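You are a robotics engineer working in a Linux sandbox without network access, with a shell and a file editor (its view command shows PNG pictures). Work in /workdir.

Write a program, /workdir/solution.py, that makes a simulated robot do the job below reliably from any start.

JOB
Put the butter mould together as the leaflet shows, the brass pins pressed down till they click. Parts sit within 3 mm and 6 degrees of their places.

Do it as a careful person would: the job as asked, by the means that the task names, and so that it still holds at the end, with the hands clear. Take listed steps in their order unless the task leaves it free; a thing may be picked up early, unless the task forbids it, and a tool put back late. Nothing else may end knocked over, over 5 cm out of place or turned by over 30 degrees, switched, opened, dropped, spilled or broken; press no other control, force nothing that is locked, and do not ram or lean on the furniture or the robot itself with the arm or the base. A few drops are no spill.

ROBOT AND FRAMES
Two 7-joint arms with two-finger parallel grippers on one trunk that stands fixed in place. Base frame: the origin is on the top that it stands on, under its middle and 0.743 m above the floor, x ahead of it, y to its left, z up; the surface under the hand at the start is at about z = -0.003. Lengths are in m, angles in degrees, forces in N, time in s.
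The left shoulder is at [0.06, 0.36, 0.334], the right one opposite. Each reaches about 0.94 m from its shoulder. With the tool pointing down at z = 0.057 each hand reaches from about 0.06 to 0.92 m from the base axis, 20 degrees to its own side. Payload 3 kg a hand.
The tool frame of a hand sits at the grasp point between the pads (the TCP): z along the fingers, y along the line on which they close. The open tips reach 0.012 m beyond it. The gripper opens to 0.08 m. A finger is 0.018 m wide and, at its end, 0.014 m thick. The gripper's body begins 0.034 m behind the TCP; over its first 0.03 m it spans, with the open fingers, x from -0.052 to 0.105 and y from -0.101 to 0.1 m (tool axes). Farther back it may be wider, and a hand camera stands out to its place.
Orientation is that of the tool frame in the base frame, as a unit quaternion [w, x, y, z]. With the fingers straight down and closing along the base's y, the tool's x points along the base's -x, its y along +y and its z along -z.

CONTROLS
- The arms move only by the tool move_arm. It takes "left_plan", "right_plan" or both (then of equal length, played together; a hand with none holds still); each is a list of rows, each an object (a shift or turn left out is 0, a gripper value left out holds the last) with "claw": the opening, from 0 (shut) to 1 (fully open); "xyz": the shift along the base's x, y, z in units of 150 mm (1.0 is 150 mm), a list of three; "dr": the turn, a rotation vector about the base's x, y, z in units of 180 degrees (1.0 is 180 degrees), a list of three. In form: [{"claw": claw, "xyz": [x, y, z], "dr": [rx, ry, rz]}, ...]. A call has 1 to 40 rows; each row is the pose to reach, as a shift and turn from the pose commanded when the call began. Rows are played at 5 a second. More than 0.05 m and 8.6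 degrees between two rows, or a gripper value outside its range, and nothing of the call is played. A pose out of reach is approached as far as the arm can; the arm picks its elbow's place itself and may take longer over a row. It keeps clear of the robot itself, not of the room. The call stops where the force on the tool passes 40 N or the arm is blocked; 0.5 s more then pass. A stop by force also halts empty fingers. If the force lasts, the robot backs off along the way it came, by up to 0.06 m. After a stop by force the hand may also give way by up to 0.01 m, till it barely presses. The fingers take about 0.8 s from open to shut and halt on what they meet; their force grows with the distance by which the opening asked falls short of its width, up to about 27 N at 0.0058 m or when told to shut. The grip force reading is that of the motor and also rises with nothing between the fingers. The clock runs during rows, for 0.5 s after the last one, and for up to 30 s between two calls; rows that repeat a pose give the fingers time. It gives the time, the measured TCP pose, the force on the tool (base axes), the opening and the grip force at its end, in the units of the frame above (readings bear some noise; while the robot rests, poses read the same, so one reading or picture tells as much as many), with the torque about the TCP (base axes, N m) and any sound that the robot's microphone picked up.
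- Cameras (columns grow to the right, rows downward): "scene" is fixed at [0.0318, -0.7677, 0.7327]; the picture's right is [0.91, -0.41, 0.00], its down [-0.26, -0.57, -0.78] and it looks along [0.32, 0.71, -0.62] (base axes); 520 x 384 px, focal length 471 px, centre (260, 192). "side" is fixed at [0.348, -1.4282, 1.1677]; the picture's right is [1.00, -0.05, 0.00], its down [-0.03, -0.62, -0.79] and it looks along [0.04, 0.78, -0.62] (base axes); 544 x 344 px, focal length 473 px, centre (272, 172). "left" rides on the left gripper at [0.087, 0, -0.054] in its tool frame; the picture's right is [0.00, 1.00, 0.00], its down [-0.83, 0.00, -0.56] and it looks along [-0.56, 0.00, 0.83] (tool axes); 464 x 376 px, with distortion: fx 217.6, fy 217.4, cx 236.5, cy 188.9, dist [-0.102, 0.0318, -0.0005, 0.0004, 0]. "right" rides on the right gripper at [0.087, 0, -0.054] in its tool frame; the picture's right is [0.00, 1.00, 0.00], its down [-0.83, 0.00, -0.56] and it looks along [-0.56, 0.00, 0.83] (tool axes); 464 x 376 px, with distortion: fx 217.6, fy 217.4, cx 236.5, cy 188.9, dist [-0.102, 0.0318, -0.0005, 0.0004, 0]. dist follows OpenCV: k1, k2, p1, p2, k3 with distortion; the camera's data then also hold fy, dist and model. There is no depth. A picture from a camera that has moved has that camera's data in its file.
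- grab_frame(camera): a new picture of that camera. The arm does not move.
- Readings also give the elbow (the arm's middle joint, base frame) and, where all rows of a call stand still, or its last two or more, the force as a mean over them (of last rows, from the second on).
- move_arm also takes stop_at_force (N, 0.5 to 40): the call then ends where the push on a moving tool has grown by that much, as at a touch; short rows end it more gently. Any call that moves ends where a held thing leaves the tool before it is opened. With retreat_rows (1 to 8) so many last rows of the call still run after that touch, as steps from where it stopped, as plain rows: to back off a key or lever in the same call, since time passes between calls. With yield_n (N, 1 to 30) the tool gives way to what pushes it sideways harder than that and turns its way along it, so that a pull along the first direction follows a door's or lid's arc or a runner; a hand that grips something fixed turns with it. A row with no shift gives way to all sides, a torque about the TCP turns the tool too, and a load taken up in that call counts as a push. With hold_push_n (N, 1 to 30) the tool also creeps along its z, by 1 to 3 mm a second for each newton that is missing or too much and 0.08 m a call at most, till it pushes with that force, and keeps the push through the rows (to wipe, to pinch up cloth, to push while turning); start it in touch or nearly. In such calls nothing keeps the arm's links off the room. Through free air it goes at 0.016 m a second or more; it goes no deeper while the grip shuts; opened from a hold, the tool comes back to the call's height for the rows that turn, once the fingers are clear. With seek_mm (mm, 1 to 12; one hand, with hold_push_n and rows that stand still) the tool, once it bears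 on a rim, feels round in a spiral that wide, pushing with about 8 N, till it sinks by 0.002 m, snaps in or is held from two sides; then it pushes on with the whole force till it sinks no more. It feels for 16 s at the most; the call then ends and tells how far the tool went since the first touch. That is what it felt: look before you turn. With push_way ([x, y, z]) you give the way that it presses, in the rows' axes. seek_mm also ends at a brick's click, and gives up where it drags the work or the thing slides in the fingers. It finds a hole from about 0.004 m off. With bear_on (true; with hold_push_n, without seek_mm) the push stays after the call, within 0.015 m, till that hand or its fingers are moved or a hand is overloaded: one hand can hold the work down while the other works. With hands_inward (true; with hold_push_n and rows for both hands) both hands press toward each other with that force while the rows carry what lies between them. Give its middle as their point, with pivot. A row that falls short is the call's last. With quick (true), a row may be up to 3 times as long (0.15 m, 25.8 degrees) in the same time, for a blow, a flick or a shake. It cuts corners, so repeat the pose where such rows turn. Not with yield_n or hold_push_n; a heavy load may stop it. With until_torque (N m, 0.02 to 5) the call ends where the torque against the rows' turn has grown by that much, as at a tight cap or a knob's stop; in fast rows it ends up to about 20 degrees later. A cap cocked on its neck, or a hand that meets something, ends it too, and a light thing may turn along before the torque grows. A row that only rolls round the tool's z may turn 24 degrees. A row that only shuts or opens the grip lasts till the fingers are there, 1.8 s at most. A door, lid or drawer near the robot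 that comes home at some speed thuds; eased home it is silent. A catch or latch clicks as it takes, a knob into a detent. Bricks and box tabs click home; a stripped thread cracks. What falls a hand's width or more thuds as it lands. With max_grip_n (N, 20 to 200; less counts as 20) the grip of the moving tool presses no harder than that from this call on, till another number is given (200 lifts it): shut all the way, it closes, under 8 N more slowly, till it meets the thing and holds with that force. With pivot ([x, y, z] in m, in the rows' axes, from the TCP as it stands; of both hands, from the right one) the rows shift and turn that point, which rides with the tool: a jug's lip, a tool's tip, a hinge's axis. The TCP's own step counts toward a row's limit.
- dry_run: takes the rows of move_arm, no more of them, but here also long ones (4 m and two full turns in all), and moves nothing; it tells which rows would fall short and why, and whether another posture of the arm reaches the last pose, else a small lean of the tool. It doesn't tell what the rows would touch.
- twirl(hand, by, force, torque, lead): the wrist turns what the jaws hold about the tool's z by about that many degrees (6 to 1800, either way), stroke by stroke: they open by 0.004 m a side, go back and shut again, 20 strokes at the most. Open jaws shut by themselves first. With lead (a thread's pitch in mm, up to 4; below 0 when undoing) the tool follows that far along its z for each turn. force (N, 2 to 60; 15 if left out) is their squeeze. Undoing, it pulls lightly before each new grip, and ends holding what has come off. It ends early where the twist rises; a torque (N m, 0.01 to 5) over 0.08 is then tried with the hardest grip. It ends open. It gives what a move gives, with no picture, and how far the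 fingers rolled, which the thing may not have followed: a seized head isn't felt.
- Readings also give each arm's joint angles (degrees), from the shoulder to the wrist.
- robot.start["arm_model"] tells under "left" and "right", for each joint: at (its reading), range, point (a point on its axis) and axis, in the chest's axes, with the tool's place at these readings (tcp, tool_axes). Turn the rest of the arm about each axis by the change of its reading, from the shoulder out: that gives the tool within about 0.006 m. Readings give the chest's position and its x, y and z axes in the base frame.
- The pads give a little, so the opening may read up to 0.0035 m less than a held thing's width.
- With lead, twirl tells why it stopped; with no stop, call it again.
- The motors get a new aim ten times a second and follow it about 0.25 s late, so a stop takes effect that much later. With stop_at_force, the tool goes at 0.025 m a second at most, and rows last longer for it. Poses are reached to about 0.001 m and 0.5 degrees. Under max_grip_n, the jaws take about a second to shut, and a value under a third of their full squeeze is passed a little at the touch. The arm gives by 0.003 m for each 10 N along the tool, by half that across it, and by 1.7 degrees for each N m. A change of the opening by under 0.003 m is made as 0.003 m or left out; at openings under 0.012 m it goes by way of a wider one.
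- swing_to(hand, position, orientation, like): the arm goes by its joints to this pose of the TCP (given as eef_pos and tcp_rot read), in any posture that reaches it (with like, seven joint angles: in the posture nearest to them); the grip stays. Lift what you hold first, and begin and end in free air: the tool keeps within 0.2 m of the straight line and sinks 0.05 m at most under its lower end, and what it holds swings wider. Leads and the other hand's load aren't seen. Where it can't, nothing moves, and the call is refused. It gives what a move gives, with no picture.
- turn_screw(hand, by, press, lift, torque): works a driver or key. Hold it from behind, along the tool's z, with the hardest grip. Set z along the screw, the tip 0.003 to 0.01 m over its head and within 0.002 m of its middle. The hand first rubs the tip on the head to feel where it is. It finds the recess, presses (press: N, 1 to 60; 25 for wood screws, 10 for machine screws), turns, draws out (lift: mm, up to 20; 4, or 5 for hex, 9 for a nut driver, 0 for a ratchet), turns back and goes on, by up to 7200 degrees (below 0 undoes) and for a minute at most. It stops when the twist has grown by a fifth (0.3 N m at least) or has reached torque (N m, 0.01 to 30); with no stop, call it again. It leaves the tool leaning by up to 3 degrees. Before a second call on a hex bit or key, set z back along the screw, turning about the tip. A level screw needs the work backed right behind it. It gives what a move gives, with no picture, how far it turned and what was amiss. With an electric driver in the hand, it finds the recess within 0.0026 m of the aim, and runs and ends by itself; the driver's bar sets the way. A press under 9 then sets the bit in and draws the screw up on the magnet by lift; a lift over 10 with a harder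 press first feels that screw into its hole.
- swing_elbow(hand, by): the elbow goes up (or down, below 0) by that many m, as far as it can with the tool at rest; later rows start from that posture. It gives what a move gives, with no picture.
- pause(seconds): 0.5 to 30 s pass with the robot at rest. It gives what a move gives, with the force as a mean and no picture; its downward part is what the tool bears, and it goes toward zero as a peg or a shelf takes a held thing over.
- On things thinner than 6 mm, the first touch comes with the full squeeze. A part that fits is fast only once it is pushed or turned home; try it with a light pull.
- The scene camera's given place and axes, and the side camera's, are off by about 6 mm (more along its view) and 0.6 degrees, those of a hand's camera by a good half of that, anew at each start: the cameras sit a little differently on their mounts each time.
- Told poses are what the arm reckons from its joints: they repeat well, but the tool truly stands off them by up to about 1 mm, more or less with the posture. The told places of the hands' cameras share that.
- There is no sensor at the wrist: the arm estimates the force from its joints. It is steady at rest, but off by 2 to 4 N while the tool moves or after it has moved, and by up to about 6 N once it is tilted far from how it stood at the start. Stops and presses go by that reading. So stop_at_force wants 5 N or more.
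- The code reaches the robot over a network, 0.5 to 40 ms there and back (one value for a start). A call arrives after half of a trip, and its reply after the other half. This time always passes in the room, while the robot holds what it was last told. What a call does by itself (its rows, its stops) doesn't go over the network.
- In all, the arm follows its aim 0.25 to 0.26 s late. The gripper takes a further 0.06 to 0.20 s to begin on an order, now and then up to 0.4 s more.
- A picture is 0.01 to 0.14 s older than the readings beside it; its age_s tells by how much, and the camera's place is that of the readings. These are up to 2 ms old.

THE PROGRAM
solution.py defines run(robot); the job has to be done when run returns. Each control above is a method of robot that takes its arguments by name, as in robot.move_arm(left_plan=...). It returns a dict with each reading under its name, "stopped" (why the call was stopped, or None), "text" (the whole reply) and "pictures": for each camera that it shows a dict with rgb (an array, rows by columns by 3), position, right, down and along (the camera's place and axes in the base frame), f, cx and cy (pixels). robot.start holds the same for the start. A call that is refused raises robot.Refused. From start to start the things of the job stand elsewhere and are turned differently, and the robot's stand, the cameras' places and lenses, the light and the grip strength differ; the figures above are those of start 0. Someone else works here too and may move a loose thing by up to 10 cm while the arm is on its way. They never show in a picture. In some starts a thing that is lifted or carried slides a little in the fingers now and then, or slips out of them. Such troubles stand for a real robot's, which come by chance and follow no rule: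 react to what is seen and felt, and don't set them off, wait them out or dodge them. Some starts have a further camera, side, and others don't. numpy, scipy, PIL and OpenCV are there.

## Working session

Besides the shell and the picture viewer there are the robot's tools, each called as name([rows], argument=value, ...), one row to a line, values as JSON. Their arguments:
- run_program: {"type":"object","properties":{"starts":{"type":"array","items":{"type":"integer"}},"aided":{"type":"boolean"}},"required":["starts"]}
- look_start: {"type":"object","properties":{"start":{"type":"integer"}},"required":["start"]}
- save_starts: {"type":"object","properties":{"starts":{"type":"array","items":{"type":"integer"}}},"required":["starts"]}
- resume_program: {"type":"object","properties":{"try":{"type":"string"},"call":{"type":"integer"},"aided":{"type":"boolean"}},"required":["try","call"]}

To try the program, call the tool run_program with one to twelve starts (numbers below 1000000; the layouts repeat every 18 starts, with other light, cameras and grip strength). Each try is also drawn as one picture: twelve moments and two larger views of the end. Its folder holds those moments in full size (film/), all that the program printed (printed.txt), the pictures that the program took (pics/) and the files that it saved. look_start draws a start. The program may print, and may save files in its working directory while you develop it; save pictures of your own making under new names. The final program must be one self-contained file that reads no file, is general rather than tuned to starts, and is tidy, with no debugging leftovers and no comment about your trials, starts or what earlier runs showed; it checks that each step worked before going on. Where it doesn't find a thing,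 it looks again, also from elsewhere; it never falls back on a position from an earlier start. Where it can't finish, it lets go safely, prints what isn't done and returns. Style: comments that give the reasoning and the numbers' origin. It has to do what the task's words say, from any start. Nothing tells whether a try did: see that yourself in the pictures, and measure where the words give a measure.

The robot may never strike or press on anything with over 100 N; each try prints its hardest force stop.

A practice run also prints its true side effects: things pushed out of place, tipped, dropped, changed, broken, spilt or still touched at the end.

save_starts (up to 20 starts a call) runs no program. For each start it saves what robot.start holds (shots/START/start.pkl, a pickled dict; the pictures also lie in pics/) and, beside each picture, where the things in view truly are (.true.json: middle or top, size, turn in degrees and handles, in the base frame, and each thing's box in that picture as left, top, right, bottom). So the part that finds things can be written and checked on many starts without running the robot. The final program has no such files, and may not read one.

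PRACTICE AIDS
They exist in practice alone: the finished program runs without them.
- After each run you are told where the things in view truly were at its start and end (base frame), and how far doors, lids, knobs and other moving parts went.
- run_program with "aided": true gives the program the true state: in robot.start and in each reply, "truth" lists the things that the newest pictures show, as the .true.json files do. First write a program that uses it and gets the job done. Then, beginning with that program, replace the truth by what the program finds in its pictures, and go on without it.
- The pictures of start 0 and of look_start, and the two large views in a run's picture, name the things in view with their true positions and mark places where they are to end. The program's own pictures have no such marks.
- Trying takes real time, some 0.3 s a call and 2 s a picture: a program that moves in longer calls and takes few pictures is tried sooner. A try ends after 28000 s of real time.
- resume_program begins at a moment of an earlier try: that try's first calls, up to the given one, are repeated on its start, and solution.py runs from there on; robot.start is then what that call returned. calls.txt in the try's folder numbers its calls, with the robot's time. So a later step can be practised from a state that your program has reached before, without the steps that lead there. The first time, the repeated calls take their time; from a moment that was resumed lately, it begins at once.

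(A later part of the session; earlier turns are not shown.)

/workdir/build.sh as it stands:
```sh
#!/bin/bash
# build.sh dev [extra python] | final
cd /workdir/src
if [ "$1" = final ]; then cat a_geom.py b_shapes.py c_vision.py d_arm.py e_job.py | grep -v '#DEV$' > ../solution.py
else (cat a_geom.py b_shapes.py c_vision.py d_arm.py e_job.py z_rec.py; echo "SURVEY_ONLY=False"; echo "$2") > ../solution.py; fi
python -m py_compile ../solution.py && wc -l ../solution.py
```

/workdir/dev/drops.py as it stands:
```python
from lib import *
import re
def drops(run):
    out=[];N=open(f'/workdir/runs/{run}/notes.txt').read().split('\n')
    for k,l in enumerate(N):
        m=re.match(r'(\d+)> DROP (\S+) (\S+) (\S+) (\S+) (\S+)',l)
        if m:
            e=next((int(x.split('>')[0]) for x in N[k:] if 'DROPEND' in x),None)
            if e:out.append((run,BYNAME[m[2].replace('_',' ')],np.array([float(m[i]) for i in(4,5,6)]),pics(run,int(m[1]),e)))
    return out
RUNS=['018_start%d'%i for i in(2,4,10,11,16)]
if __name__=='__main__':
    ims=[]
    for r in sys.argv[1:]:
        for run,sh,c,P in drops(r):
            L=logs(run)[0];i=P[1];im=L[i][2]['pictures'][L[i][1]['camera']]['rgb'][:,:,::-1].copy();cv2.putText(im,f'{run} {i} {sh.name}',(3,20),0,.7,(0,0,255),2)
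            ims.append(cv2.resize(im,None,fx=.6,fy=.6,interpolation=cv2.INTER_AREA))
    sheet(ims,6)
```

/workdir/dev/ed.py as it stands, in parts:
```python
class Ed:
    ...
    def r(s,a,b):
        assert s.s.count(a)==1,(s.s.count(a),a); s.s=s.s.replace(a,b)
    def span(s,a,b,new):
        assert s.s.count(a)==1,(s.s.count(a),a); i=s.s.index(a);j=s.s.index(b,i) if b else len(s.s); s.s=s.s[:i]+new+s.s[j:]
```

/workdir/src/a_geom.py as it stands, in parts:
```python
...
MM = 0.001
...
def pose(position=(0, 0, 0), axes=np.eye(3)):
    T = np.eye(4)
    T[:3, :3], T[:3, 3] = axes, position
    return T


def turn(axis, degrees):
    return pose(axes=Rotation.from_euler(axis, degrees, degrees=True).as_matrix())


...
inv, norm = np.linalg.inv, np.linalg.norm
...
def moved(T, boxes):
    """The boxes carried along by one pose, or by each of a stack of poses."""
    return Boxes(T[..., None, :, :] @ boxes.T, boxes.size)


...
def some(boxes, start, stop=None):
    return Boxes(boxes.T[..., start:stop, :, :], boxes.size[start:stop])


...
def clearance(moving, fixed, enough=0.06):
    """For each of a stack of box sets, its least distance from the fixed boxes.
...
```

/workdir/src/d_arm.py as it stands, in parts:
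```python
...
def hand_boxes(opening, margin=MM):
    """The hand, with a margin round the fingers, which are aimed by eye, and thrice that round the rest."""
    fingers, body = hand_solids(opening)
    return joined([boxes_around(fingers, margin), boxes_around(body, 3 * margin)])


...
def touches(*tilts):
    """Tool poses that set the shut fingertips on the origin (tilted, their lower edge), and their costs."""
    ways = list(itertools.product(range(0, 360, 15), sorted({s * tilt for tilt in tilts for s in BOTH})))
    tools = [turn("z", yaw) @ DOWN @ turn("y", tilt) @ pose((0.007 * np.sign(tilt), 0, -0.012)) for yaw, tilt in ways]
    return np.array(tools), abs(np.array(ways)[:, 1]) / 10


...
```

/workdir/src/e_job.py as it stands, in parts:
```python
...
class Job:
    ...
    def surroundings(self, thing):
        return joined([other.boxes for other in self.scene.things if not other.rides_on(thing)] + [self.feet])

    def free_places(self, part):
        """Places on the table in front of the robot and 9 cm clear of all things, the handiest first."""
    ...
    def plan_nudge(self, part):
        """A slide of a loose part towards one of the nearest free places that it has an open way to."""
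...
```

```bash
cd /workdir && sed -n 350,700p src/e_job.py; cat src/z_rec.py src/x_resume.py src/x_drops.py
```

```text
        """
        table = self.scene.table
        handles = [t for t in self.scene.group(support) if t.shape in (BLOCK, SIDE, END, PIN) and t.T[2, 2] > 0.995]
        shifts = [np.zeros(3)] + [turn("z", a)[:3, 0] * r for a in range(0, 360, 20) for r in (0.02, 0.04)]
        spots = np.array([pose(shift) @ support.home @ turn("z", a) for shift in shifts for a in range(-24, 25, 12)])
        others = self.surroundings(support)
        gaps = clearance(moved(table.T @ np.r_[spots, [support.local]], support.shape.boxes), others)
        spots = spots[gaps[:-1] >= min(6 * MM, gaps[-1])]
        tools, widths, costs, _ = grasps(shape)
        upright = (costs == 0) & (tools[:, 2, 2] < -0.9)
        width = widths[upright].min()
        hands = [moved(table.T @ spots @ slot @ tool, hand_boxes(width + SPARE))
                 for tool in tools[upright & (widths < width + MM)]]
        room = np.max([clearance(hand, joined([others, moved(table.T, ROOM)]), 0.2) for hand in hands], 0)
        for spot in spots[np.argsort(-room)[:12]]:
            options, before = [], (support.rest, support.offset)
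            for part, arm in itertools.product(handles, self.arms):
                tools, widths, costs, _ = grasps(part.shape)
                take, starts = self.reach(arm, part, part.T, tools, widths)
                support.put(table, spot, LYING)
                put, ends = self.reach(arm, part, part.T, tools, widths)
                support.rest, support.offset = before
                total = costs + take + put + 20 * part.shape.is_round  # a pin cannot steer
                total[abs(starts - ends).max(1) > 1] = np.inf  # no change of posture under way
                k = total.argmin()
                options.append(Drag(total[k], arm, part, tools[k], widths[k], starts[k], spot))
            if any(np.isfinite(option.cost) for option in options) and differs(spot, support.local, 0.01, 6):
                return min(options, key=lambda option: option.cost)
        raise Setback(f"there is no room for a hand at the {support.shape.name}")

    def plan_nudge(self, part):
        """A slide of a loose part towards one of the nearest free places that it has an open way to."""
        shifts = ((self.scene.table.T @ self.free_places(part))[:, :3, 3] - part.middle) * (1, 1, 0)
        shifts = sorted((shift for shift in shifts if norm(shift) > 0.04), key=norm)
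        others, (tips, costs) = self.surroundings(part), touches(0, 14, 27, 40, 55)
        fingers, steps, options, tried = some(hand_boxes(0), 0, 6), np.arange(0, 0.12, 0.002), [], []
        for shift in shifts:
            shift = shift * min(1, 0.08 / norm(shift))  # farther than that, it may stray
            gaps = clearance(moved(np.array([pose(shift * t) for t in np.linspace(0, 1, 9)]), part.boxes), others)
            if gaps.min() < min(gaps[0], 0) - 2 * MM or any(unit(shift) @ old > 0.95 for old in tried):
                continue
            tried.append(unit(shift))
            for on_top, back in ((True, np.array([0, 0, 1])), (False, -unit(shift))):
                # Each way of holding the hand, backed off from the part's middle till it is just clear of it.
                tools = np.array([pose(part.middle + back * step) for step in steps]) @ tips[:, None]
                clear = clearance(moved(tools.reshape(-1, 4, 4), fingers), part.boxes, 0.01).reshape(len(tips), -1) > MM
                tools = inv(part.T) @ tools[np.arange(len(tips)), clear.argmax(1)]
                # Under the tips, a round part would roll, and one that lies on something would drag that along.
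                extra = len(tried) + (8 * (part.shape.is_round or part.parent is not self.scene.table) if on_top else 2)
                for arm in self.arms:
                    (first, starts), (last, ends) = (self.reach(arm, part, T, tools, 0 * costs)
                                                     for T in (part.T, pose(shift) @ part.T))
                    total = np.where(abs(starts - ends).max(1) < 1, costs + first + last + extra, np.inf)
                    k = total.argmin()
                    options.append(Nudge(total[k], arm, part, part.T @ tools[k], starts[k], shift, on_top))
        if all(np.isinf(option.cost) for option in options):
            raise Setback(f"no hand can get at the {part.shape.name}")
        return min(options, key=lambda option: option.cost)

    # -- handling -----------------------------------------------------------

    def check_grip(self, arm):
        """Notice that the load has left the fingers: no part is thinner than 7 mm."""
        part = self.load(arm)
        if part and arm.opening < 0.005:
            self.doubtful[part] = part.middle * (1, 1, 0)
            part.put(*self.origins[part])  # it may well have fallen back there
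            raise Setback(f"the {part.shape.name} slipped out of the fingers")

    def grip(self, carry):
        arm, part, scene = carry.arm, carry.part, self.scene
        ground, planned = part if part.parent is scene.table else part.parent, part.T
        self.travel(arm, carry.start)
        opening = min(carry.width + SPARE, 0.08)
        arm.set_opening(opening)
        for height in (0.05, 0.03):  # at 0.03 the fingertips are still over the part
            view = self.observe(arm, ground)
            if part is not ground:
                scene.adjust([view], [ground, part], (4, 3, 2))
            match, count = scene.match([part], [view])
            note('aim', part, match, count)  #DEV
            if match < 0.25 and count > 30:
                raise self.doubt(part, arm.failure(part.T @ carry.grasp, f"does not see the {part.shape.name}"))
            target = part.T @ carry.grasp
            if (differs(planned, part.T, 0.012, 8)
                    or clearance(moved(target[None], hand_boxes(opening)), self.obstacles(arm, 0)) < -4 * MM):
                raise Setback(f"things near the {part.shape.name} have been moved")
            arm.rehearse(target)
            arm.move(raised(target, height), 0.015)
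        arm.move(target, 0.005, stop_at_force=TOUCH)
        if differs(arm.T, target, 3 * MM, 3):
            raise self.doubt(part, arm.failure(target, f"met something on the way to the {part.shape.name}"))
        arm.set_opening(0)
        if abs(arm.opening - carry.width) > 0.0045:  # the pads give by up to 3.5 mm
            arm.set_opening(opening)
            raise self.doubt(part, arm.failure(target, f"missed the {part.shape.name}"))

    def ungrip(self, arm):
        """Open and rise; where a yoke's leg is over a finger, draw the fingers out first."""
        arm.set_opening(arm.opening + SPARE)
        rising = moved(np.array([raised(arm.T, height) for height in (0.015, 0.03, 0.05)]), hand_boxes(arm.opening))
        if clearance(rising, self.obstacles(arm, 0)).min() < -3 * MM:
            arm.move(arm.T @ pose((0, 0, -0.045)), 0.005, stop_at_force=2 * TOUCH)
        arm.move(raised(arm.T, 0.06), 0.01)

    def drag(self, carry):
        """Slide what the part sits in over the table to the spot."""
        arm, support, table = carry.arm, carry.part.parent, self.scene.table
        self.grip(carry)
        hold = inv(support.T) @ arm.T
        target = table.T @ carry.spot @ hold
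        arm.move(raised(target, (arm.T - target)[2, 3]), 0.002, stop_at_force=2 * TOUCH)
        support.put(table, inv(table.T) @ arm.T @ inv(hold), LYING)
        self.ungrip(arm)
        self.observe(arm, support)

    def nudge(self, nudge):
        arm = nudge.arm
        self.travel(arm, nudge.start)
        arm.rehearse(nudge.tool)
        arm.set_opening(0)
        arm.move(raised(nudge.tool, -0.01 * nudge.on_top), 0.004, stop_at_force=TOUCH)
        how = {"hold_push_n": TOUCH, "push_way": [0, 0, -1]} if nudge.on_top else {"stop_at_force": TOUCH}
        arm.move(pose(nudge.shift) @ arm.T, 0.004, **how)
        arm.failures.append(nudge.tool)  # should the part have stayed, another way is tried
        self.doubtful[nudge.part] = nudge.part.middle + nudge.shift

    def take(self, carry):
        arm, part = carry.arm, carry.part
        self.grip(carry)
        # The pads centre the part as planned; along them it stays as the hand has met it.
        error = to_vector(inv(arm.T) @ part.T @ carry.grasp) * (1, 0, 1, 0, 1, 0)
        self.origins[part] = (part.parent, part.local, part.freedom)
        part.put(arm, from_vector(error) @ inv(carry.grasp), HELD)
        arm.move(raised(arm.T, 0.03), 0.005)  # gently out of its slot
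        arm.move(raised(arm.T, HOVER - 0.03), 0.015)
        self.check_grip(arm)

    def put(self, carry):
        """Lower the load into its spot till it touches. If that is too early, lift, look and aim again."""
        arm, part, support, spot = carry.arm, carry.part, carry.support, carry.spot
        planned = support.T
        self.travel(arm, carry.end)

        def over(height, lean=pose()):
            T = raised(support.T @ spot @ lean @ inv(part.local), height)
            return pose(np.cross(T[:3, 1], (0, 0, along * MM)) + T[:3, 1] * across * MM) @ T

        heights = np.arange(0.006, HOVER, 0.002)
        rising = moved(np.array([raised(support.T @ spot, h) for h in heights]), part.shape.boxes)
        entry = heights[np.argmax(clearance(rising, self.obstacles(arm, 0)) > 5 * MM)]
        for attempt, (along, across) in enumerate(PECKS[:1] + PECKS):
            self.observe(arm, support)
            if differs(planned, support.T, 0.012, 5):
                raise Setback("the mould has been moved")
            arm.rehearse(over(-4 * MM))
            arm.move(over(entry), 0.005, stop_at_force=2 * TOUCH)
            if attempt == 0:
                continue  # the deciding picture is the one from just above the spot
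            if part.shape is SIDE and support is self.base:
                # One end first: that end, 8 mm lower than the other, dips in with 2 mm
                # to spare and slides up to the slot's end, which lines up the other.
                for shift in (-2, 0.8):
                    arm.move(over(6.3 * MM, place_mm(shift, 0, 0) @ turn("y", 2.7)), 0.002, stop_at_force=TOUCH)
            arm.clicked = False
            arm.move(over(-4 * MM, place_mm(0.6 * (part.shape is SIDE), 0, 0)), 0.002, stop_at_force=TOUCH)
            self.check_grip(arm)
            short = (arm.T - over(0))[2, 3]
            note('short', short * 1000, attempt, part)  #DEV
            if short < (HOME.get(part.shape, 6) if support is self.base else 10) * MM:
                part.put(support, spot, SLOTTED if support is self.base else LYING)
                return self.ungrip(arm)
            arm.move(raised(arm.T, entry - short), 0.01)
        raise arm.failure(arm.T, f"did not get the {part.shape.name} into its place")

    def press(self, pin):
        """Press the pin down with the shut fingertips, harder step by step, till it clicks."""
        tips, costs = touches(0, 14, 27)
        tools = raised(tips, PIN.corners[:, 2].max())
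        options = []
        for arm in self.arms:
            cost, q = self.reach(arm, pin, pin.T, raised(tools, CATCH), np.zeros(len(tools)))
            options += zip(cost + costs + abs(q - arm.joints).max(1), tools, q, itertools.repeat(arm))
        cost, tool, q, arm = min(options, key=lambda option: option[0])
        if np.isinf(cost):
            raise Setback("no hand has room to press the pin")
        self.travel(arm, q)
        self.observe(arm, self.base)
        home = pin.T @ tool
        arm.rehearse(raised(home, -6 * MM))  # under the full push the arm's aim lies that low
        arm.set_opening(0)
        arm.move(raised(home, CATCH + 0.008), 0.015)
        arm.clicked, unloaded = False, arm.force
        arm.move(raised(home, -2 * MM), 0.002, stop_at_force=TOUCH)
        for _ in range(14):
            if arm.clicked or norm(arm.force - unloaded) > PRESS:
                break
            arm.move(raised(arm.T, -1.5 * MM), MM)
        proud = (arm.T - home)[2, 3]
        note('press', arm.hand, arm.clicked, proud * 1000, to_vector(inv(DOWN) @ tool))  #DEV
        arm.move(raised(arm.T, 0.05), 0.01)
        arm.set_opening(0.05)
        if not arm.clicked and proud > CATCH / 2:
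            if proud > HOME[PIN] * MM:  # it is not in the base's hole after all
                self.seated.remove(self.unpressed.pop())
            raise arm.failure(home, "did not make the pin click")
        self.unpressed.remove(pin)

    def inspect(self, arm, newest):
        """Look at the mould, and doubt each part that could be out of place and does not show in it.

        Those are the newest, a side till a yoke holds it, and a yoke till the pins are in.
        """
        view, shapes = self.observe(arm, self.base), [part.shape for part in self.seated]
        for part in self.seated:
            if part is newest or (part.shape is SIDE and YOKE not in shapes) or (part.shape is YOKE and PIN not in shapes):
                self.scene.adjust([view], [part], (2, 2))
                match, count = self.scene.match([part], [view])
                if part is newest or match < SEEN: note('seat', part, match, count)  #DEV
                if match < SEEN and (count > 30 or part is newest):
                    self.doubt(part)

    def rise(self):
        """Bring the hands straight up out of the work."""
        for arm in self.arms:
            missing = self.scene.table.T[2, 3] + 0.2 - arm.T[2, 3]
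            if missing > 0.01:
                arm.move(raised(arm.T, min(missing, HOVER)), 0.02)

    def advance(self):
        """Clear up one doubt, or make one press, carry or shift towards the first step that is not done."""
        if self.doubtful:
            thing, centre = next(iter(self.doubtful.items()))
            self.seek(thing, centre)
            return self.doubtful.pop(thing)
        if self.unpressed:
            return self.press(self.unpressed[0])
        shape, seats = self.missing()[0]
        parts = [t for t in self.scene.things if t.shape is shape and t not in self.seated]
        begun = [part for part in parts if part in self.origins]
        carry = self.plan([part for part in begun if part.parent in self.arms] or begun or parts, seats)
        arm, part = carry.arm, carry.part
        note('plan', arm.hand, part, carry.cost, type(carry).__name__, *((carry.shift, carry.on_top, carry.tool[2, 2]) if isinstance(carry, Nudge) else (carry.width, (part.T @ carry.grasp)[2, 2], (carry.spot @ carry.grasp)[2, 2], 'seat' if getattr(carry, 'support', 0) is self.base else 'TABLE', carry.spot[:3, 3], carry.spot[2, :3])))  #DEV
        if isinstance(carry, Drag):
            return self.drag(carry)
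        if isinstance(carry, Nudge):
            return self.nudge(carry)
        if not self.load(arm):
            self.take(carry)
        self.put(carry)
        if carry.support is self.base:
            self.seated.append(part)
            if shape is not PIN:
                self.inspect(arm, part)
            elif not arm.clicked:
                self.unpressed.append(part)

    def persist(self, tries, step, *arguments):
        """Do a step, beginning it anew after a setback. The last try's setback is passed on."""
        for left in reversed(range(tries)):
            try:
                return step(*arguments)
            except (Setback, self.robot.Refused) as setback:
                note('SETBACK', str(setback))  #DEV
                reason = setback
            try:
                for arm in self.arms:
                    self.check_grip(arm)
            except Setback as slip:
                reason = slip
            if not left:
                raise reason
            print(f"Setback: {reason}.")
            self.rise()

    def missing(self):
        """The leaflet's steps that are still to do, each with its empty seats."""
        steps = [(shape, [seat for seat in seats if not any(
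            part.shape is shape and norm((part.rest - seat)[:3, 3]) < 0.01 for part in self.seated)])
            for shape, seats in STEPS]
        return [step for step in steps if step[1]]

    def assemble(self):
        for _ in range(70):  # ten parts, and room for detours and repairs
            if self.doubtful or self.unpressed or self.missing():
                self.persist(6, self.advance)
                self.rise()

    def let_go(self, arm):
        """Set a load down on a free spot, or else on whatever is under it."""
        with suppress(Setback, self.robot.Refused):
            self.put(self.plan([self.load(arm)], []))
        if self.load(arm):
            arm.move(raised(arm.T, -arm.T[2, 3]), 0.005, stop_at_force=TOUCH)
            self.load(arm).hand_to(self.scene.table, LYING)
            self.ungrip(arm)
        self.rise()

    def finish(self):
        """Empty the hands and take them away from the mould."""
        for arm in self.arms:
            if self.load(arm):
                self.let_go(arm)
        self.rise()
        for arm in self.arms:
            with suppress(Setback):
                if not arm.parked:
                    self.park(arm, self.base.boxes)


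def run(robot):
    job = Job(robot)
    for attempt in range(4):
        try:
            job.survey(attempt)
            break
        except (Setback, robot.Refused) as setback:
            print(f"Setback: {setback}.")
    else:
        print("Not done: nothing was put together, since not all things were found.")
        return
    if SURVEY_ONLY: return  #DEV
    try:
        job.assemble()
    except (Setback, robot.Refused) as setback:
        print(f"Giving up: {setback}.")
    job.finish()
    left = ", ".join(shape.name for shape, _ in job.missing())
    print(f"Not done: {left}." if left else "The butter mould is put together.")


# ======== development recorder (not part of the final file) ========
import pickle as _pk, time as _tm, traceback as _tb
LOG = []; TXT = []; STATE = {}; JOB = []
_NAMES = {'butter mould base':BASE,'carved print block':BLOCK,'grooved side':SIDE,'end piece':END,'wooden yoke':YOKE,'brass pin':PIN,'butter presser':PRESSER,'long drainer':LONG_DRAINER,'short drainer':SHORT_DRAINER,'leaflet':LEAFLET}
_U = np.array([1e3] * 3 + [57.3] * 3)
def _fmt(x):
    if isinstance(x, Thing):
        tr = next((o['truth'] for n, k, o in LOG[::-1] if 'truth' in o and any(_NAMES.get(t['name']) is x.shape for t in o['truth'])), [])
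        c = apply(x.T, (x.shape.corners.min(0) + x.shape.corners.max(0)) / 2); yaw = np.degrees(np.arctan2(x.T[1, 0], x.T[0, 0]))
        per = 360 / len(equal_turns(x.shape))
        e = [np.r_[(c - t['centre']) * 1e3, (yaw - t['yaw'] - 90 * (x.shape is LEAFLET) + per / 2) % per - per / 2, t['tilt']] for t in tr if _NAMES.get(t['name']) is x.shape]
        return '<%s off%s%s>' % (x.shape.name.split()[0], _fmt((x.offset * _U).round(1)), ' err' + _fmt(min(e, key=lambda v: norm(v[:3])).round(1)) if e else '')
    if isinstance(x, Frame): return _fmt((x.offset * _U).round(2))
    if isinstance(x, (np.ndarray, list, tuple)): return '[' + ' '.join('%g' % round(float(v), 3) for v in np.ravel(x)) + ']'
    if isinstance(x, (float, np.floating)): return '%.2f' % x
    return str(x)
def _snap():
    if not JOB: return
    j = JOB[0]; sc = j.scene; key = lambda p: 'table' if p is sc.table else p.hand if isinstance(p, Arm) else sc.things.index(p)
    i = max([i for i, l in enumerate(LOG) if l[0] == 'grab_frame'], default=0)
    STATE[i] = dict(things=[(t.shape.name, key(t.parent), t.rest.copy(), t.offset.copy(), t.freedom, t in j.seated) for t in sc.things], table=(sc.table.rest, sc.table.offset), mounts={a.hand: a.mount.offset for a in j.arms})
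def note(*a): TXT.append('%d> ' % (len(LOG) - 1) + ' '.join(_fmt(x) for x in a))
_run = run; _init = Job.__init__
def _i(s, r): _init(s, r); JOB.append(s)
Job.__init__ = _i
class _Rec:
    def __init__(s, r): s.r = r; s.start = r.start; s.Refused = r.Refused; LOG.append(('start', {}, r.start))
    def __getattr__(s, n):
        def f(**k):
            if n != 'pause' and LOG[-1][0] == 'grab_frame': _snap()
            try: o = getattr(s.r, n)(**k)
            except s.Refused as e:
                LOG.append((n, k, {'refused': str(e)})); note('REFUSED', n, e); raise
            LOG.append((n, k, o))
            h = k.get('hand') or k.get('camera') or ('left' if 'left_plan' in k else 'right')
            x = [l for l in o['text'].split('\n') if l and not l.startswith(('time', 'left_', 'right_', 'chest', 'left joints', 'right joints'))] if n != 'grab_frame' else []
            if h + '_eef_pos' in o and (n != 'pause' or len(x) > 1):
                off = ''
                if 'like' in k and abs(np.array(k['like']) - o[h + '_joint angles']).max() > 8: off = 'OFF ' + _fmt(np.round(k['like']))
                TXT.append('  #%d ' % (len(LOG) - 1) + ' '.join(_fmt(v) for v in (n[:4], h[0], o['time'], np.array(o[h + '_eef_pos']) * 1e3, np.round(o[h + '_joint angles']), o[h + '_wrist_force'], o[h + '_gripper_width'] * 1e3, o['stopped'] or '', ' | '.join(x), off)))
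            return o
        return f
def run(robot):
    t0 = _tm.time()
    try: _run(_Rec(robot))
    finally:
        _snap(); print('cpu', round(_tm.process_time()), 'calls', len(LOG), 'pics', sum(l[0] == 'grab_frame' for l in LOG))
        _pk.dump(LOG, open('log.pkl', 'wb')); _pk.dump(STATE, open('state.pkl', 'wb')); open('notes.txt', 'w').write('\n'.join(TXT) + '\n')
def resumed(robot, run, i):
    """a Job as it stood after picture i of an earlier run"""
    L=_pk.load(open(f'/workdir/runs/{run}/log.pkl','rb'));st=_pk.load(open(f'/workdir/runs/{run}/state.pkl','rb'))[i]
    robot.start={**L[0][2],**robot.start}
    j=Job(robot);sc=j.scene;sc.table.rest,sc.table.offset=st['table'];j.room=ROOM;by={s.name:s for s in _NAMES.values()}
    for a in j.arms:a.mount.offset=st['mounts'][a.hand]
    sc.things=[Thing(by[t[0]],None,t[2],t[4]) for t in st['things']]
    for th,t in zip(sc.things,st['things']):
        th.parent=sc.table if t[1]=='table' else getattr(j,t[1]) if isinstance(t[1],str) else sc.things[t[1]];th.offset=t[3]
        if t[5]:j.seated.append(th)
        if th.shape is BASE:j.base=th
    return j
def _run(robot):
    job=Job(robot); job.survey(0); sc=job.scene
    seed=int(abs(robot.start['left_eef_pos'][0])*1e4); rng=np.random.default_rng(seed)
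    n=rng.choice([0,1,3,3,5])
    while len(job.seated)<n: job.persist(6,job.advance); job.rise()
    for shape,seats in job.missing():
        for part in [t for t in sc.things if t.shape is shape and t not in job.seated]:
            try:
                for _ in range(3):
                    carry=job.plan([part],seats)
                    if carry.support: break
                    job.drag(carry); job.rise()
                arm=carry.arm
                job.take(carry)
                mode=rng.choice(['source','mould']) if shape in (SIDE,END,PIN) else 'mould'
                if mode=='source':
                    arm.move(pose((*rng.normal(0,.008,2),-rng.uniform(0,.06)))@arm.T@turn('z',rng.normal(0,5)))
                else:
                    job.travel(arm,carry.end)
                    for _ in range(20):
                        T=pose((*rng.uniform(-.06,.06,2),.02))@arm.T@turn('z',rng.uniform(-40,40))
                        q,c=job.rate(arm,T[None],job.obstacles(arm))
                        if np.isfinite(c[0]): job.travel(arm,q[0]); break
                centre=part.middle*(1,1,0)+(0,0,.02)
                arm.set_opening(.08); sc.things.remove(part); job.rise(); arm.set_opening(0.08)
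                note('DROP',shape.name.replace(' ','_'),mode,*[str(round(v,4)) for v in centre])
                for h in (-150,-90,-30,30,90,150): job.look_at(centre,.26,job.arms,24,h)
                note('DROPEND')
                arm.set_opening(0.07)
            except (Setback,robot.Refused) as e:
                print(shape.name,e)
                for a in job.arms:
                    with suppress(Setback): job.check_grip(a)
                    if job.load(a): a.set_opening(.08); sc.things.remove(job.load(a))
                job.rise()
```

```bash
cd /workdir && cp -r src src_v4 && cat dev/q6.py; cat dev/sim.py; cat dev/lib.py; cat n.sh
```

```text
from drops import *
for r in sys.argv[1:]:
    for run,sh,c,P in drops(r):
        j,_,_=restore(run,P[-1]);sc=j.scene;T,m=pickle.load(open(f'/tmp/drop_{run}_{P[0]}.pkl','rb'))
        if m<.5 and sh is not END:continue
        for t in sc.things:t.home=t.local
        th=Thing(sh,sc.table,inv(sc.table.T)@T,LYING);sc.things.append(th);t0=time.time();line='tilt%3.0f '%np.degrees(np.arccos(T[2,2]))
        for _ in range(7):
            try:c=j.plan([th],dict(STEPS)[sh])
            except Setback as e:
                tools,w,_,_=grasps(sh);line+='XXX take:%s'%[int(np.isfinite(j.reach(a,th,th.T,tools,w)[0]).sum()) for a in j.arms];break
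            if isinstance(c,Drag):line+='DRAG';break
            if isinstance(c,Nudge):
                line+='N%s%.0f%s t%.0f> '%(c.arm.hand[0],c.cost,'top' if c.on_top else 'beh',np.degrees(np.arccos(-c.tool[2,2].clip(-1,1))));th.put(sc.table,inv(sc.table.T)@pose(c.shift)@th.T,LYING);continue
            a=np.degrees(np.arccos(-(th.T@c.grasp)[2,2]));th.put(c.support,c.spot,LYING);b=np.degrees(np.arccos(-(th.T@c.grasp)[2,2].clip(-1,1)))
            line+='%s%.0f w%.0f %.0f/%.0f up%s> '%(c.arm.hand[0],c.cost,c.width*1e3,a,b,th.T[2,:3].round().astype(int))
            if c.support is j.base:break
        print(run[4:],P[0],sh.name[-6:],line,'%.0fs'%(time.time()-t0),flush=True)
from lib import *
import lib,copy
ST=pickle.load(open('/workdir/shots/0/start.pkl','rb'));ST.pop('pictures')
class Kin(Fake):
    def swing_to(s,hand,position,orientation,like):
        s.n+=1;return {hand+'_eef_pos':position,hand+'_tcp_rot':orientation,hand+'_joint angles':like,'stopped':None}
def layout(i,k):
    tp=tposes(TR[i]);lf=lambda tp:[T for s,T in tp if s is LEAFLET][0];D=lf(tposes(TR[k]))@inv(lf(tp));tp=[(s,D@T) for s,T in tp]
    if sum(s is YOKE for s,T in tp)<2 or not any(s is BLOCK for s,T in tp):print('missing',i)
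    if not any(s is LONG_DRAINER for s,T in tp):
        a,b=[T for s,T in tp if s is SIDE];tp.append((LONG_DRAINER,pose((a+b)[:3,3]/2-(0,0,.008),a[:3,:3])@turn('z',90)))
    if not any(s is SHORT_DRAINER for s,T in tp):
        a=np.mean([T[:3,3] for s,T in tp if s is END],0);b=np.mean([T[:3,3] for s,T in tp if s is PIN],0);c=a+(b-a)*4/9;c[2]=a[2]-.016
        tp.append((SHORT_DRAINER,pose(c)@turn('z',np.degrees(np.arctan2(*(b-a)[1::-1]))-90)))
    r=Kin(ST);r.n=0;j=Job(r);sc=j.scene;sc.table.rest=lf(tp)@pose((-.305,.005,0));j.room=ROOM
    sc.table.rest[2,3]=[T for s,T in tp if s is BASE][0][2,3]
    for s,T in tp:
        if s in(SIDE,END,PIN):continue
        t=Thing(s,sc.table,inv(sc.table.T)@T,LYING);sc.things+=[t]+[Thing(p,t,sl,SLOTTED) for p,sl in RACKS.get(s,())]
        t.home=t.local
        if s is BASE:j.base=t
    feet=joined([some(STAND,0,1)]+[grown(a.chain.foot,.005) for a in j.arms])
    if i!=k and min(clearance(moved(t.T[None],t.shape.boxes),feet)[0] for t in sc.things)<0:return None
    for a in j.arms:a.swing(a.chain.best(np.array([a.out(-20*np.sign(a.chain.shoulder[1]),.4,.45)@DOWN]))[0][0],hand_boxes(0),STAND)
    return j
def play_through(j):
    line=''
    for shape,seats in STEPS:
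        seats=list(seats);line+=' '+shape.name.split()[-1][:2]+':';n=0
        while seats:
            parts=[t for t in j.scene.things if t.shape is shape and t not in j.seated];n+=1
            if not parts:break
            try:
                if n>6:raise Setback
                c=j.plan(parts,seats)
            except Setback as e:
                tools,w,_,_=grasps(shape);ok=lambda T,p:''.join(a.hand[0] for a in j.arms if np.isfinite(j.reach(a,p,T,tools,w)[0].min()))
                line+='XXX(%s>%s) '%([ok(p.T,p) for p in parts],[ok(j.base.T@s,parts[0]) for s in seats]);parts[0].put(j.base,seats.pop(0),SLOTTED);j.seated.append(parts[0]);continue
            if isinstance(c,Nudge):
                line+='N';c.part.put(j.scene.table,inv(j.scene.table.T)@pose(c.shift)@c.part.T,LYING);continue
            if isinstance(c,Drag):
                sup=c.part.parent;d=to_vector(inv(sup.local)@c.spot)*U;sup.put(j.scene.table,c.spot,LYING)
                line+='[%s %s%.0f %s %.0f/%.0f]'%(sup.shape.name[:2],c.arm.hand[0],c.cost,c.part.shape.name[:2],norm(d[:2]),d[5]);continue
            line+='%s%.0f'%(c.arm.hand[0],c.cost)
            try:j.travel(c.arm,c.start)
            except Setback as e:line+='!T'+str(e)[-8:]
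            c.part.put(c.arm,inv(c.grasp),HELD);c.arm.readings[c.arm.hand+'_gripper_width']=c.width
            try:j.travel(c.arm,c.end)
            except Setback as e:line+='!P'+str(e)[-8:]
            c.part.put(c.support,c.spot,SLOTTED)
            if c.support is j.base:j.seated.append(c.part);seats=[s for s in seats if norm((s-c.spot)[:3,3])>.01];line+=' '
            else:line+='>'
    return line
if __name__=='__main__':
    keys=list(TR);par=int(sys.argv[1])
    pairs=[(i,i) for i in keys] if len(sys.argv)<3 else [tuple(np.random.default_rng(n).choice(keys,2,replace=False)) for n in range(int(sys.argv[2]))]
    for i,k in pairs[par::2]:
        j=layout(i,k);t0=time.time()
        if j:print('%2d/%2d'%(i,k),play_through(j),'sw',j.robot.n,'%.0fs'%(time.time()-t0),flush=True)
import pickle,time,sys,functools,os
exec(''.join(open('/workdir/src/'+f).read() for f in('a_geom.py','b_shapes.py','c_vision.py','d_arm.py','e_job.py') if os.path.exists('/workdir/src/'+f)))
np.set_printoptions(suppress=True,linewidth=220)
NAMES={'butter mould base':BASE,'carved print block':BLOCK,'grooved side':SIDE,'end piece':END,'wooden yoke':YOKE,'brass pin':PIN,'butter presser':PRESSER,'long drainer':LONG_DRAINER,'short drainer':SHORT_DRAINER,'leaflet':LEAFLET}
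TR=pickle.load(open('/workdir/dev/truth18.pkl','rb'))
U=np.array([1e3]*3+[57.3]*3)
if 'STAND' not in globals():STAND = joined([boxes_around([cuboid(110,110,(0,60)),cuboid((-110,70),56,(60,115))],.005),capsule(np.array([0,0,.11]),(-.12,0,.9),.03)])
def tposes(th): return [(NAMES[t['name']],pose([*t['centre'][:2],t['foot_top_z'][0]])@turn('z',t['yaw']+90*(t['name']=='leaflet'))) for t in th]
def terr(th,tp):
    e=[to_vector(inv(T@E)@th.T)*U for k,T in tp if k is th.shape for E in ([pose(),turn('z',180)] if k is SIDE else equal_turns(k))]
    return min(e,key=lambda v:norm(v)).round(1) if e else None
def load(run):
    L=pickle.load(open(f'/workdir/runs/{run}/log.pkl','rb'));rd=dict(L[0][2]);arms={h:Arm(None,h,rd) for h in('left','right')};V={}
    for i,(n,k,o) in enumerate(L):
        if n=='grab_frame':
            V[i]=View(o['pictures'][k['camera']],arms[k['camera']].mount,joined([STAND]+[a.boxes for a in arms.values()]));V[i].tool=arms[k['camera']].T
        else: rd.update(o)
    return L,arms,V
def overlay(v,sc,k=2,things=None):
    im=cv2.resize(v.image[:,:,::-1].clip(0,255).astype(np.uint8),None,fx=k,fy=k,interpolation=cv2.INTER_CUBIC)
    for t in things or sc.things:
        e=v.edges(t,sc.things,3)
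        for u,r,w in zip(v.project(e.points)[0],e.misses,e.weights):
            cv2.circle(im,tuple(np.round(((u+.5)*k-.5)*16).astype(int)),12,(0,255,0) if abs(r)<1 and w>.2 else(0,0,255),-1,cv2.LINE_AA,4)
    return im
def sheet(ims,c,name='a'):
    ims=list(ims)+[ims[0]*0]*(-len(ims)%c)
    cv2.imwrite(f'/workdir/dev/{name}.png',np.vstack([np.hstack(ims[i:i+c]) for i in range(0,len(ims),c)]))
note=lambda *a:None
BYNAME={s.name:s for s in NAMES.values()}
class Fake:
    def __init__(s,st):s.start=st;s.Refused=KeyError
@functools.cache
def logs(run): return pickle.load(open(f'/workdir/runs/{run}/log.pkl','rb')),pickle.load(open(f'/workdir/runs/{run}/state.pkl','rb'))
def mkview(run,j,i):
    L,S=logs(run);rd=dict(L[0][2])
    for n,k,o in L[:i]:rd.update(o)
    h=L[i][1]['camera']
    return View(L[i][2]['pictures'][h],getattr(j,h).mount,joined([STAND]+[Arm(None,a,rd).boxes for a in('left','right')]))
def restore(run,i):
    """job as it stood after working on picture i; that view; its arm"""
    L,S=logs(run);rd=dict(L[0][2])
    for n,k,o in L[:i]:rd.update(o)
    j=Job(Fake(rd));st=S[i];sc=j.scene;sc.table.rest,sc.table.offset=st['table'];j.room=ROOM
    for a in j.arms:a.mount.offset=st['mounts'][a.hand]
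    sc.things=[Thing(BYNAME[t[0]],None,t[2],t[4]) for t in st['things']]
    for th,t in zip(sc.things,st['things']):
        th.parent=sc.table if t[1]=='table' else getattr(j,t[1]) if isinstance(t[1],str) else sc.things[t[1]];th.offset=t[3]
        if t[5]:j.seated.append(th)
        if th.shape is BASE:j.base=th
    return j,mkview(run,j,i),getattr(j,L[i][1]['camera'])
def err(x,run,i):
    L,S=logs(run);tr=L[i][2].get('truth',[])
    c=apply(x.T,(x.shape.corners.min(0)+x.shape.corners.max(0))/2);yaw=np.degrees(np.arctan2(x.T[1,0],x.T[0,0]));per=360/len(equal_turns(x.shape))
    e=[np.r_[(c-t['centre'])*1e3,(yaw-t['yaw']-90*(x.shape is LEAFLET)+per/2)%per-per/2,np.degrees(np.arccos(min(1,x.T[2,2])))-t['tilt']] for t in tr if NAMES.get(t['name']) is x.shape]
    return min(e,key=lambda v:norm(v[:3])).round(1) if e else np.full(5,np.nan)
def truths(run,calls,names=('side','end','yoke','pin','block','presser')):
    """true poses of the parts on the base, in its frame"""
    L,S=logs(run)
    for i in calls:
        tr=L[i][2].get('truth',[]);b=[t for t in tr if 'base' in t['name']]
        if not b:continue
        B=inv(pose([*b[0]['centre'][:2],b[0]['foot_top_z'][0]])@turn('z',b[0]['yaw']));out=[]
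        for t in tr:
            p=apply(B,t['centre'])*1e3
            if any(n in t['name'] for n in names) and abs(p[0])<110 and abs(p[1])<60:out.append('%s(%.0f %.0f %.0f y%.0f t%.0f)'%(t['name'].split()[-1][:3],*p,(t['yaw']-b[0]['yaw']+90)%180-90,t['tilt']))
        print(i,*out)
def pics(run,a=0,b=9999): return [i for i,l in enumerate(logs(run)[0]) if l[0]=='grab_frame' and a<=i<=b]
#!/bin/bash
# n.sh run from to : notes between two calls
awk -v a=$2 -v b=$3 '{n=$1; gsub(/[#>]/,"",n); if(n+0>=a && n+0<=b) print}' /workdir/runs/$1/notes.txt | sed -E 's/stopped in row ([0-9]+) \([a-z]+ hand\): the force on the tool changed.*/TOUCH/' | cut -c1-${4:-200}
```

```bash
cd /workdir/dev && cat > /tmp/e1.py <<'EOF'
from ed import Ed
with Ed('e_job.py') as e:
    e.span('    def plan_nudge(self, part):', '            for on_top, back in', '''    def plan_nudge(self, part):
        """A slide of a loose part by 2 to 8 cm (farther, it may stray), by an open way and towards a free place."""
        free = KDTree((self.scene.table.T @ self.free_places(part))[:, :3, 3] - part.middle)
        others, ways = self.surroundings(part), []
        for angle in range(0, 360, 15):
            shifts = np.outer(np.arange(9) * 0.01, turn("z", angle)[:3, 0])
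            gaps = clearance(moved(np.array([pose(shift) for shift in shifts]), part.boxes), others)
            shifts = shifts[np.minimum.accumulate(gaps) > min(gaps[0], 0) - 3 * MM][2:]
            if len(shifts):
                left = free.query(shifts)[0] - norm(shifts, axis=1) / 4
                ways.append((left.min(), angle, shifts[left.argmin()]))
        (tips, costs), fingers, steps, options = touches(0, 14, 27, 40, 55), some(hand_boxes(0), 0, 6), np.arange(0, 0.12, 0.002), []
        for rank, (_, _, shift) in enumerate(sorted(ways)):
            if any(option.cost < rank + 4 for option in options):
                break
            for on_top, back in''')
    e.r('extra = len(tried) + (8','extra = rank + (8')
EOF
cat ed.py; PYTHONPATH=. python /tmp/e1.py; sed -n '/def plan_nudge/,/handling/p' ../src/e_job.py; ls /tmp/drop_* | wc -l
```

```text
class Ed:
    def __init__(s,f): s.f='/workdir/src/'+f; s.s=open(s.f).read()
    def __enter__(s): return s
    def __exit__(s,e,*a):
        if e is None: open(s.f,'w').write(s.s)
    def r(s,a,b):
        assert s.s.count(a)==1,(s.s.count(a),a); s.s=s.s.replace(a,b)
    def span(s,a,b,new):
        assert s.s.count(a)==1,(s.s.count(a),a); i=s.s.index(a);j=s.s.index(b,i) if b else len(s.s); s.s=s.s[:i]+new+s.s[j:]
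    def plan_nudge(self, part):
        """A slide of a loose part by 2 to 8 cm (farther, it may stray), by an open way and towards a free place."""
        free = KDTree((self.scene.table.T @ self.free_places(part))[:, :3, 3] - part.middle)
        others, ways = self.surroundings(part), []
        for angle in range(0, 360, 15):
            shifts = np.outer(np.arange(9) * 0.01, turn("z", angle)[:3, 0])
            gaps = clearance(moved(np.array([pose(shift) for shift in shifts]), part.boxes), others)
            shifts = shifts[np.minimum.accumulate(gaps) > min(gaps[0], 0) - 3 * MM][2:]
            if len(shifts):
                left = free.query(shifts)[0] - norm(shifts, axis=1) / 4
                ways.append((left.min(), angle, shifts[left.argmin()]))
        (tips, costs), fingers, steps, options = touches(0, 14, 27, 40, 55), some(hand_boxes(0), 0, 6), np.arange(0, 0.12, 0.002), []
        for rank, (_, _, shift) in enumerate(sorted(ways)):
            if any(option.cost < rank + 4 for option in options):
                break
            for on_top, back in            for on_top, back in ((True, np.array([0, 0, 1])), (False, -unit(shift))):
                # Each way of holding the hand, backed off from the part's middle till it is just clear of it.
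                tools = np.array([pose(part.middle + back * step) for step in steps]) @ tips[:, None]
                clear = clearance(moved(tools.reshape(-1, 4, 4), fingers), part.boxes, 0.01).reshape(len(tips), -1) > MM
                tools = inv(part.T) @ tools[np.arange(len(tips)), clear.argmax(1)]
                # Under the tips, a round part would roll, and one that lies on something would drag that along.
                extra = rank + (8 * (part.shape.is_round or part.parent is not self.scene.table) if on_top else 2)
                for arm in self.arms:
                    (first, starts), (last, ends) = (self.reach(arm, part, T, tools, 0 * costs)
                                                     for T in (part.T, pose(shift) @ part.T))
                    total = np.where(abs(starts - ends).max(1) < 1, costs + first + last + extra, np.inf)
                    k = total.argmin()
                    options.append(Nudge(total[k], arm, part, part.T @ tools[k], starts[k], shift, on_top))
        if all(np.isinf(option.cost) for option in options):
            raise Setback(f"no hand can get at the {part.shape.name}")
        return min(options, key=lambda option: option.cost)

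    # -- handling -----------------------------------------------------------
34
```

```bash
cd /workdir/dev && sed -i 's/for on_top, back in            for on_top, back in/for on_top, back in/' ../src/e_job.py && (python q6.py 018_start2 018_start4 018_start16 > /tmp/a.txt 2>&1 & python q6.py 018_start10 018_start11 > /tmp/b.txt 2>&1; wait; cat /tmp/a.txt /tmp/b.txt); cat drops.py
```

```text
start2 163  piece tilt 89 XXX take:[0, 0] 5s
start2 205  piece tilt 56 r7 w61 7/63 up[0 0 1]> l0 w10 0/0 up[0 0 1]>  6s
start2 247 yoke tilt 90 XXX take:[0, 0] 0s
start2 287 yoke tilt 90 Nl0top t0> r10 w16 14/76 up[0 1 0]> l3 w18 50/40 up[0 0 1]>  9s
start2 326 ss pin tilt 88 Nr8top t0> Nr2beh t0> Nr2beh t0> r1 w20 12/76 up[0 0 1]>  18s
start2 367 ss pin tilt 90 r1 w20 14/76 up[0 0 1]>  11s
start4 156  piece tilt 90 l16 w56 14/14 up[-1  0  0]> l10 w61 27/63 up[0 0 1]> r0 w10 0/0 up[0 0 1]>  22s
start4 196  piece tilt 88 l12 w56 27/63 up[ 0 -1  0]> l2 w10 63/27 up[0 0 1]>  9s
start4 239 yoke tilt 90 Nr5top t27> Nr0top t0> r10 w16 0/90 up[0 1 0]> l2 w18 50/40 up[0 0 1]>  22s
start4 277 ss pin tilt 86 Nr3beh t14> l1 w20 10/76 up[0 0 1]>  13s
start4 317 ss pin tilt 94 Nl7beh t14> Nr2beh t0> Nr2beh t0> l1 w20 4/90 up[0 0 1]>  17s
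start16 164  piece tilt 86 r14 w61 4/0 up[-1  0  0]> l12 w56 27/63 up[0 1 0]> r4 w10 50/40 up[0 0 1]>  27s
start16 203  piece tilt 90 l10 w61 27/63 up[0 0 1]> r0 w10 0/0 up[0 0 1]>  9s
start16 283 yoke tilt 21 r2 w18 21/0 up[0 0 1]>  1s
start16 328 ss pin tilt 90 Nr3beh t0> l0 w20 0/90 up[0 0 1]>  8s
start16 366 ss pin tilt 86 l1 w20 4/90 up[0 0 1]>  7s
start16 406 resser tilt 99 l4 w30 23/76 up[0 0 1]>  1s
start10 97 d side tilt 85 Nr0top t0> Nr0top t0> Nr0top t0> Nr0top t0> Nr0top t0> Nr0top t0> Nr0top t0>  10s
start10 141 d side tilt 89 l12 w64 14/76 up[1 0 0]> r3 w14 76/14 up[0 0 1]>  8s
start10 182  piece tilt 90 l15 w56 29/63 up[0 1 0]> l3 w10 14/76 up[0 0 1]>  16s
start10 220  piece tilt 64 r3 w61 14/50 up[0 0 1]>  2s
start10 258 yoke tilt 90 l9 w16 14/76 up[ 0 -1  0]> l1 w18 0/90 up[0 0 1]>  9s
start10 295 yoke tilt 82 r9 w16 14/63 up[ 0 -1  0]> l1 w18 0/90 up[0 0 1]>  9s
start10 334 ss pin tilt 93 l5 w20 17/76 up[0 0 1]>  7s
start10 372 ss pin tilt 86 Nl4beh t0> l1 w20 10/76 up[0 0 1]>  9s
start10 413 resser tilt 73 l10 w30 59/14 up[0 0 1]> r0 w30 0/0 up[0 0 1]>  4s
start11 199  piece tilt 90 r13 w10 35/35 up[0 1 0]> l3 w10 63/27 up[0 0 1]>  15s
start11 236  piece tilt 90 r16 w56 27/63 up[ 0 -1  0]> l7 w10 50/40 up[0 0 1]>  18s
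start11 276 yoke tilt 90 Nl0top t0> r11 w16 3/50 up[ 0 -1  0]> r2 w18 14/76 up[0 0 1]>  12s
start11 315 yoke tilt  0 l0 w18 0/0 up[0 0 1]>  2s
start11 354 ss pin tilt 21 r1 w20 7/14 up[0 0 1]>  8s
start11 410 resser tilt  0 l0 w30 0/0 up[0 0 1]>  1s
from lib import *
import re
def drops(run):
    out=[];N=open(f'/workdir/runs/{run}/notes.txt').read().split('\n')
    for k,l in enumerate(N):
        m=re.match(r'(\d+)> DROP (\S+) (\S+) (\S+) (\S+) (\S+)',l)
        if m:
            e=next((int(x.split('>')[0]) for x in N[k:] if 'DROPEND' in x),None)
            if e:out.append((run,BYNAME[m[2].replace('_',' ')],np.array([float(m[i]) for i in(4,5,6)]),pics(run,int(m[1]),e)))
    return out
RUNS=['018_start%d'%i for i in(2,4,10,11,16)]
if __name__=='__main__':
    ims=[]
    for r in sys.argv[1:]:
        for run,sh,c,P in drops(r):
            L=logs(run)[0];i=P[1];im=L[i][2]['pictures'][L[i][1]['camera']]['rgb'][:,:,::-1].copy();cv2.putText(im,f'{run} {i} {sh.name}',(3,20),0,.7,(0,0,255),2)
            ims.append(cv2.resize(im,None,fx=.6,fy=.6,interpolation=cv2.INTER_AREA))
    sheet(ims,6)
```

```bash
cd /workdir && ./build.sh dev
```

```text
1898 ../solution.py
```

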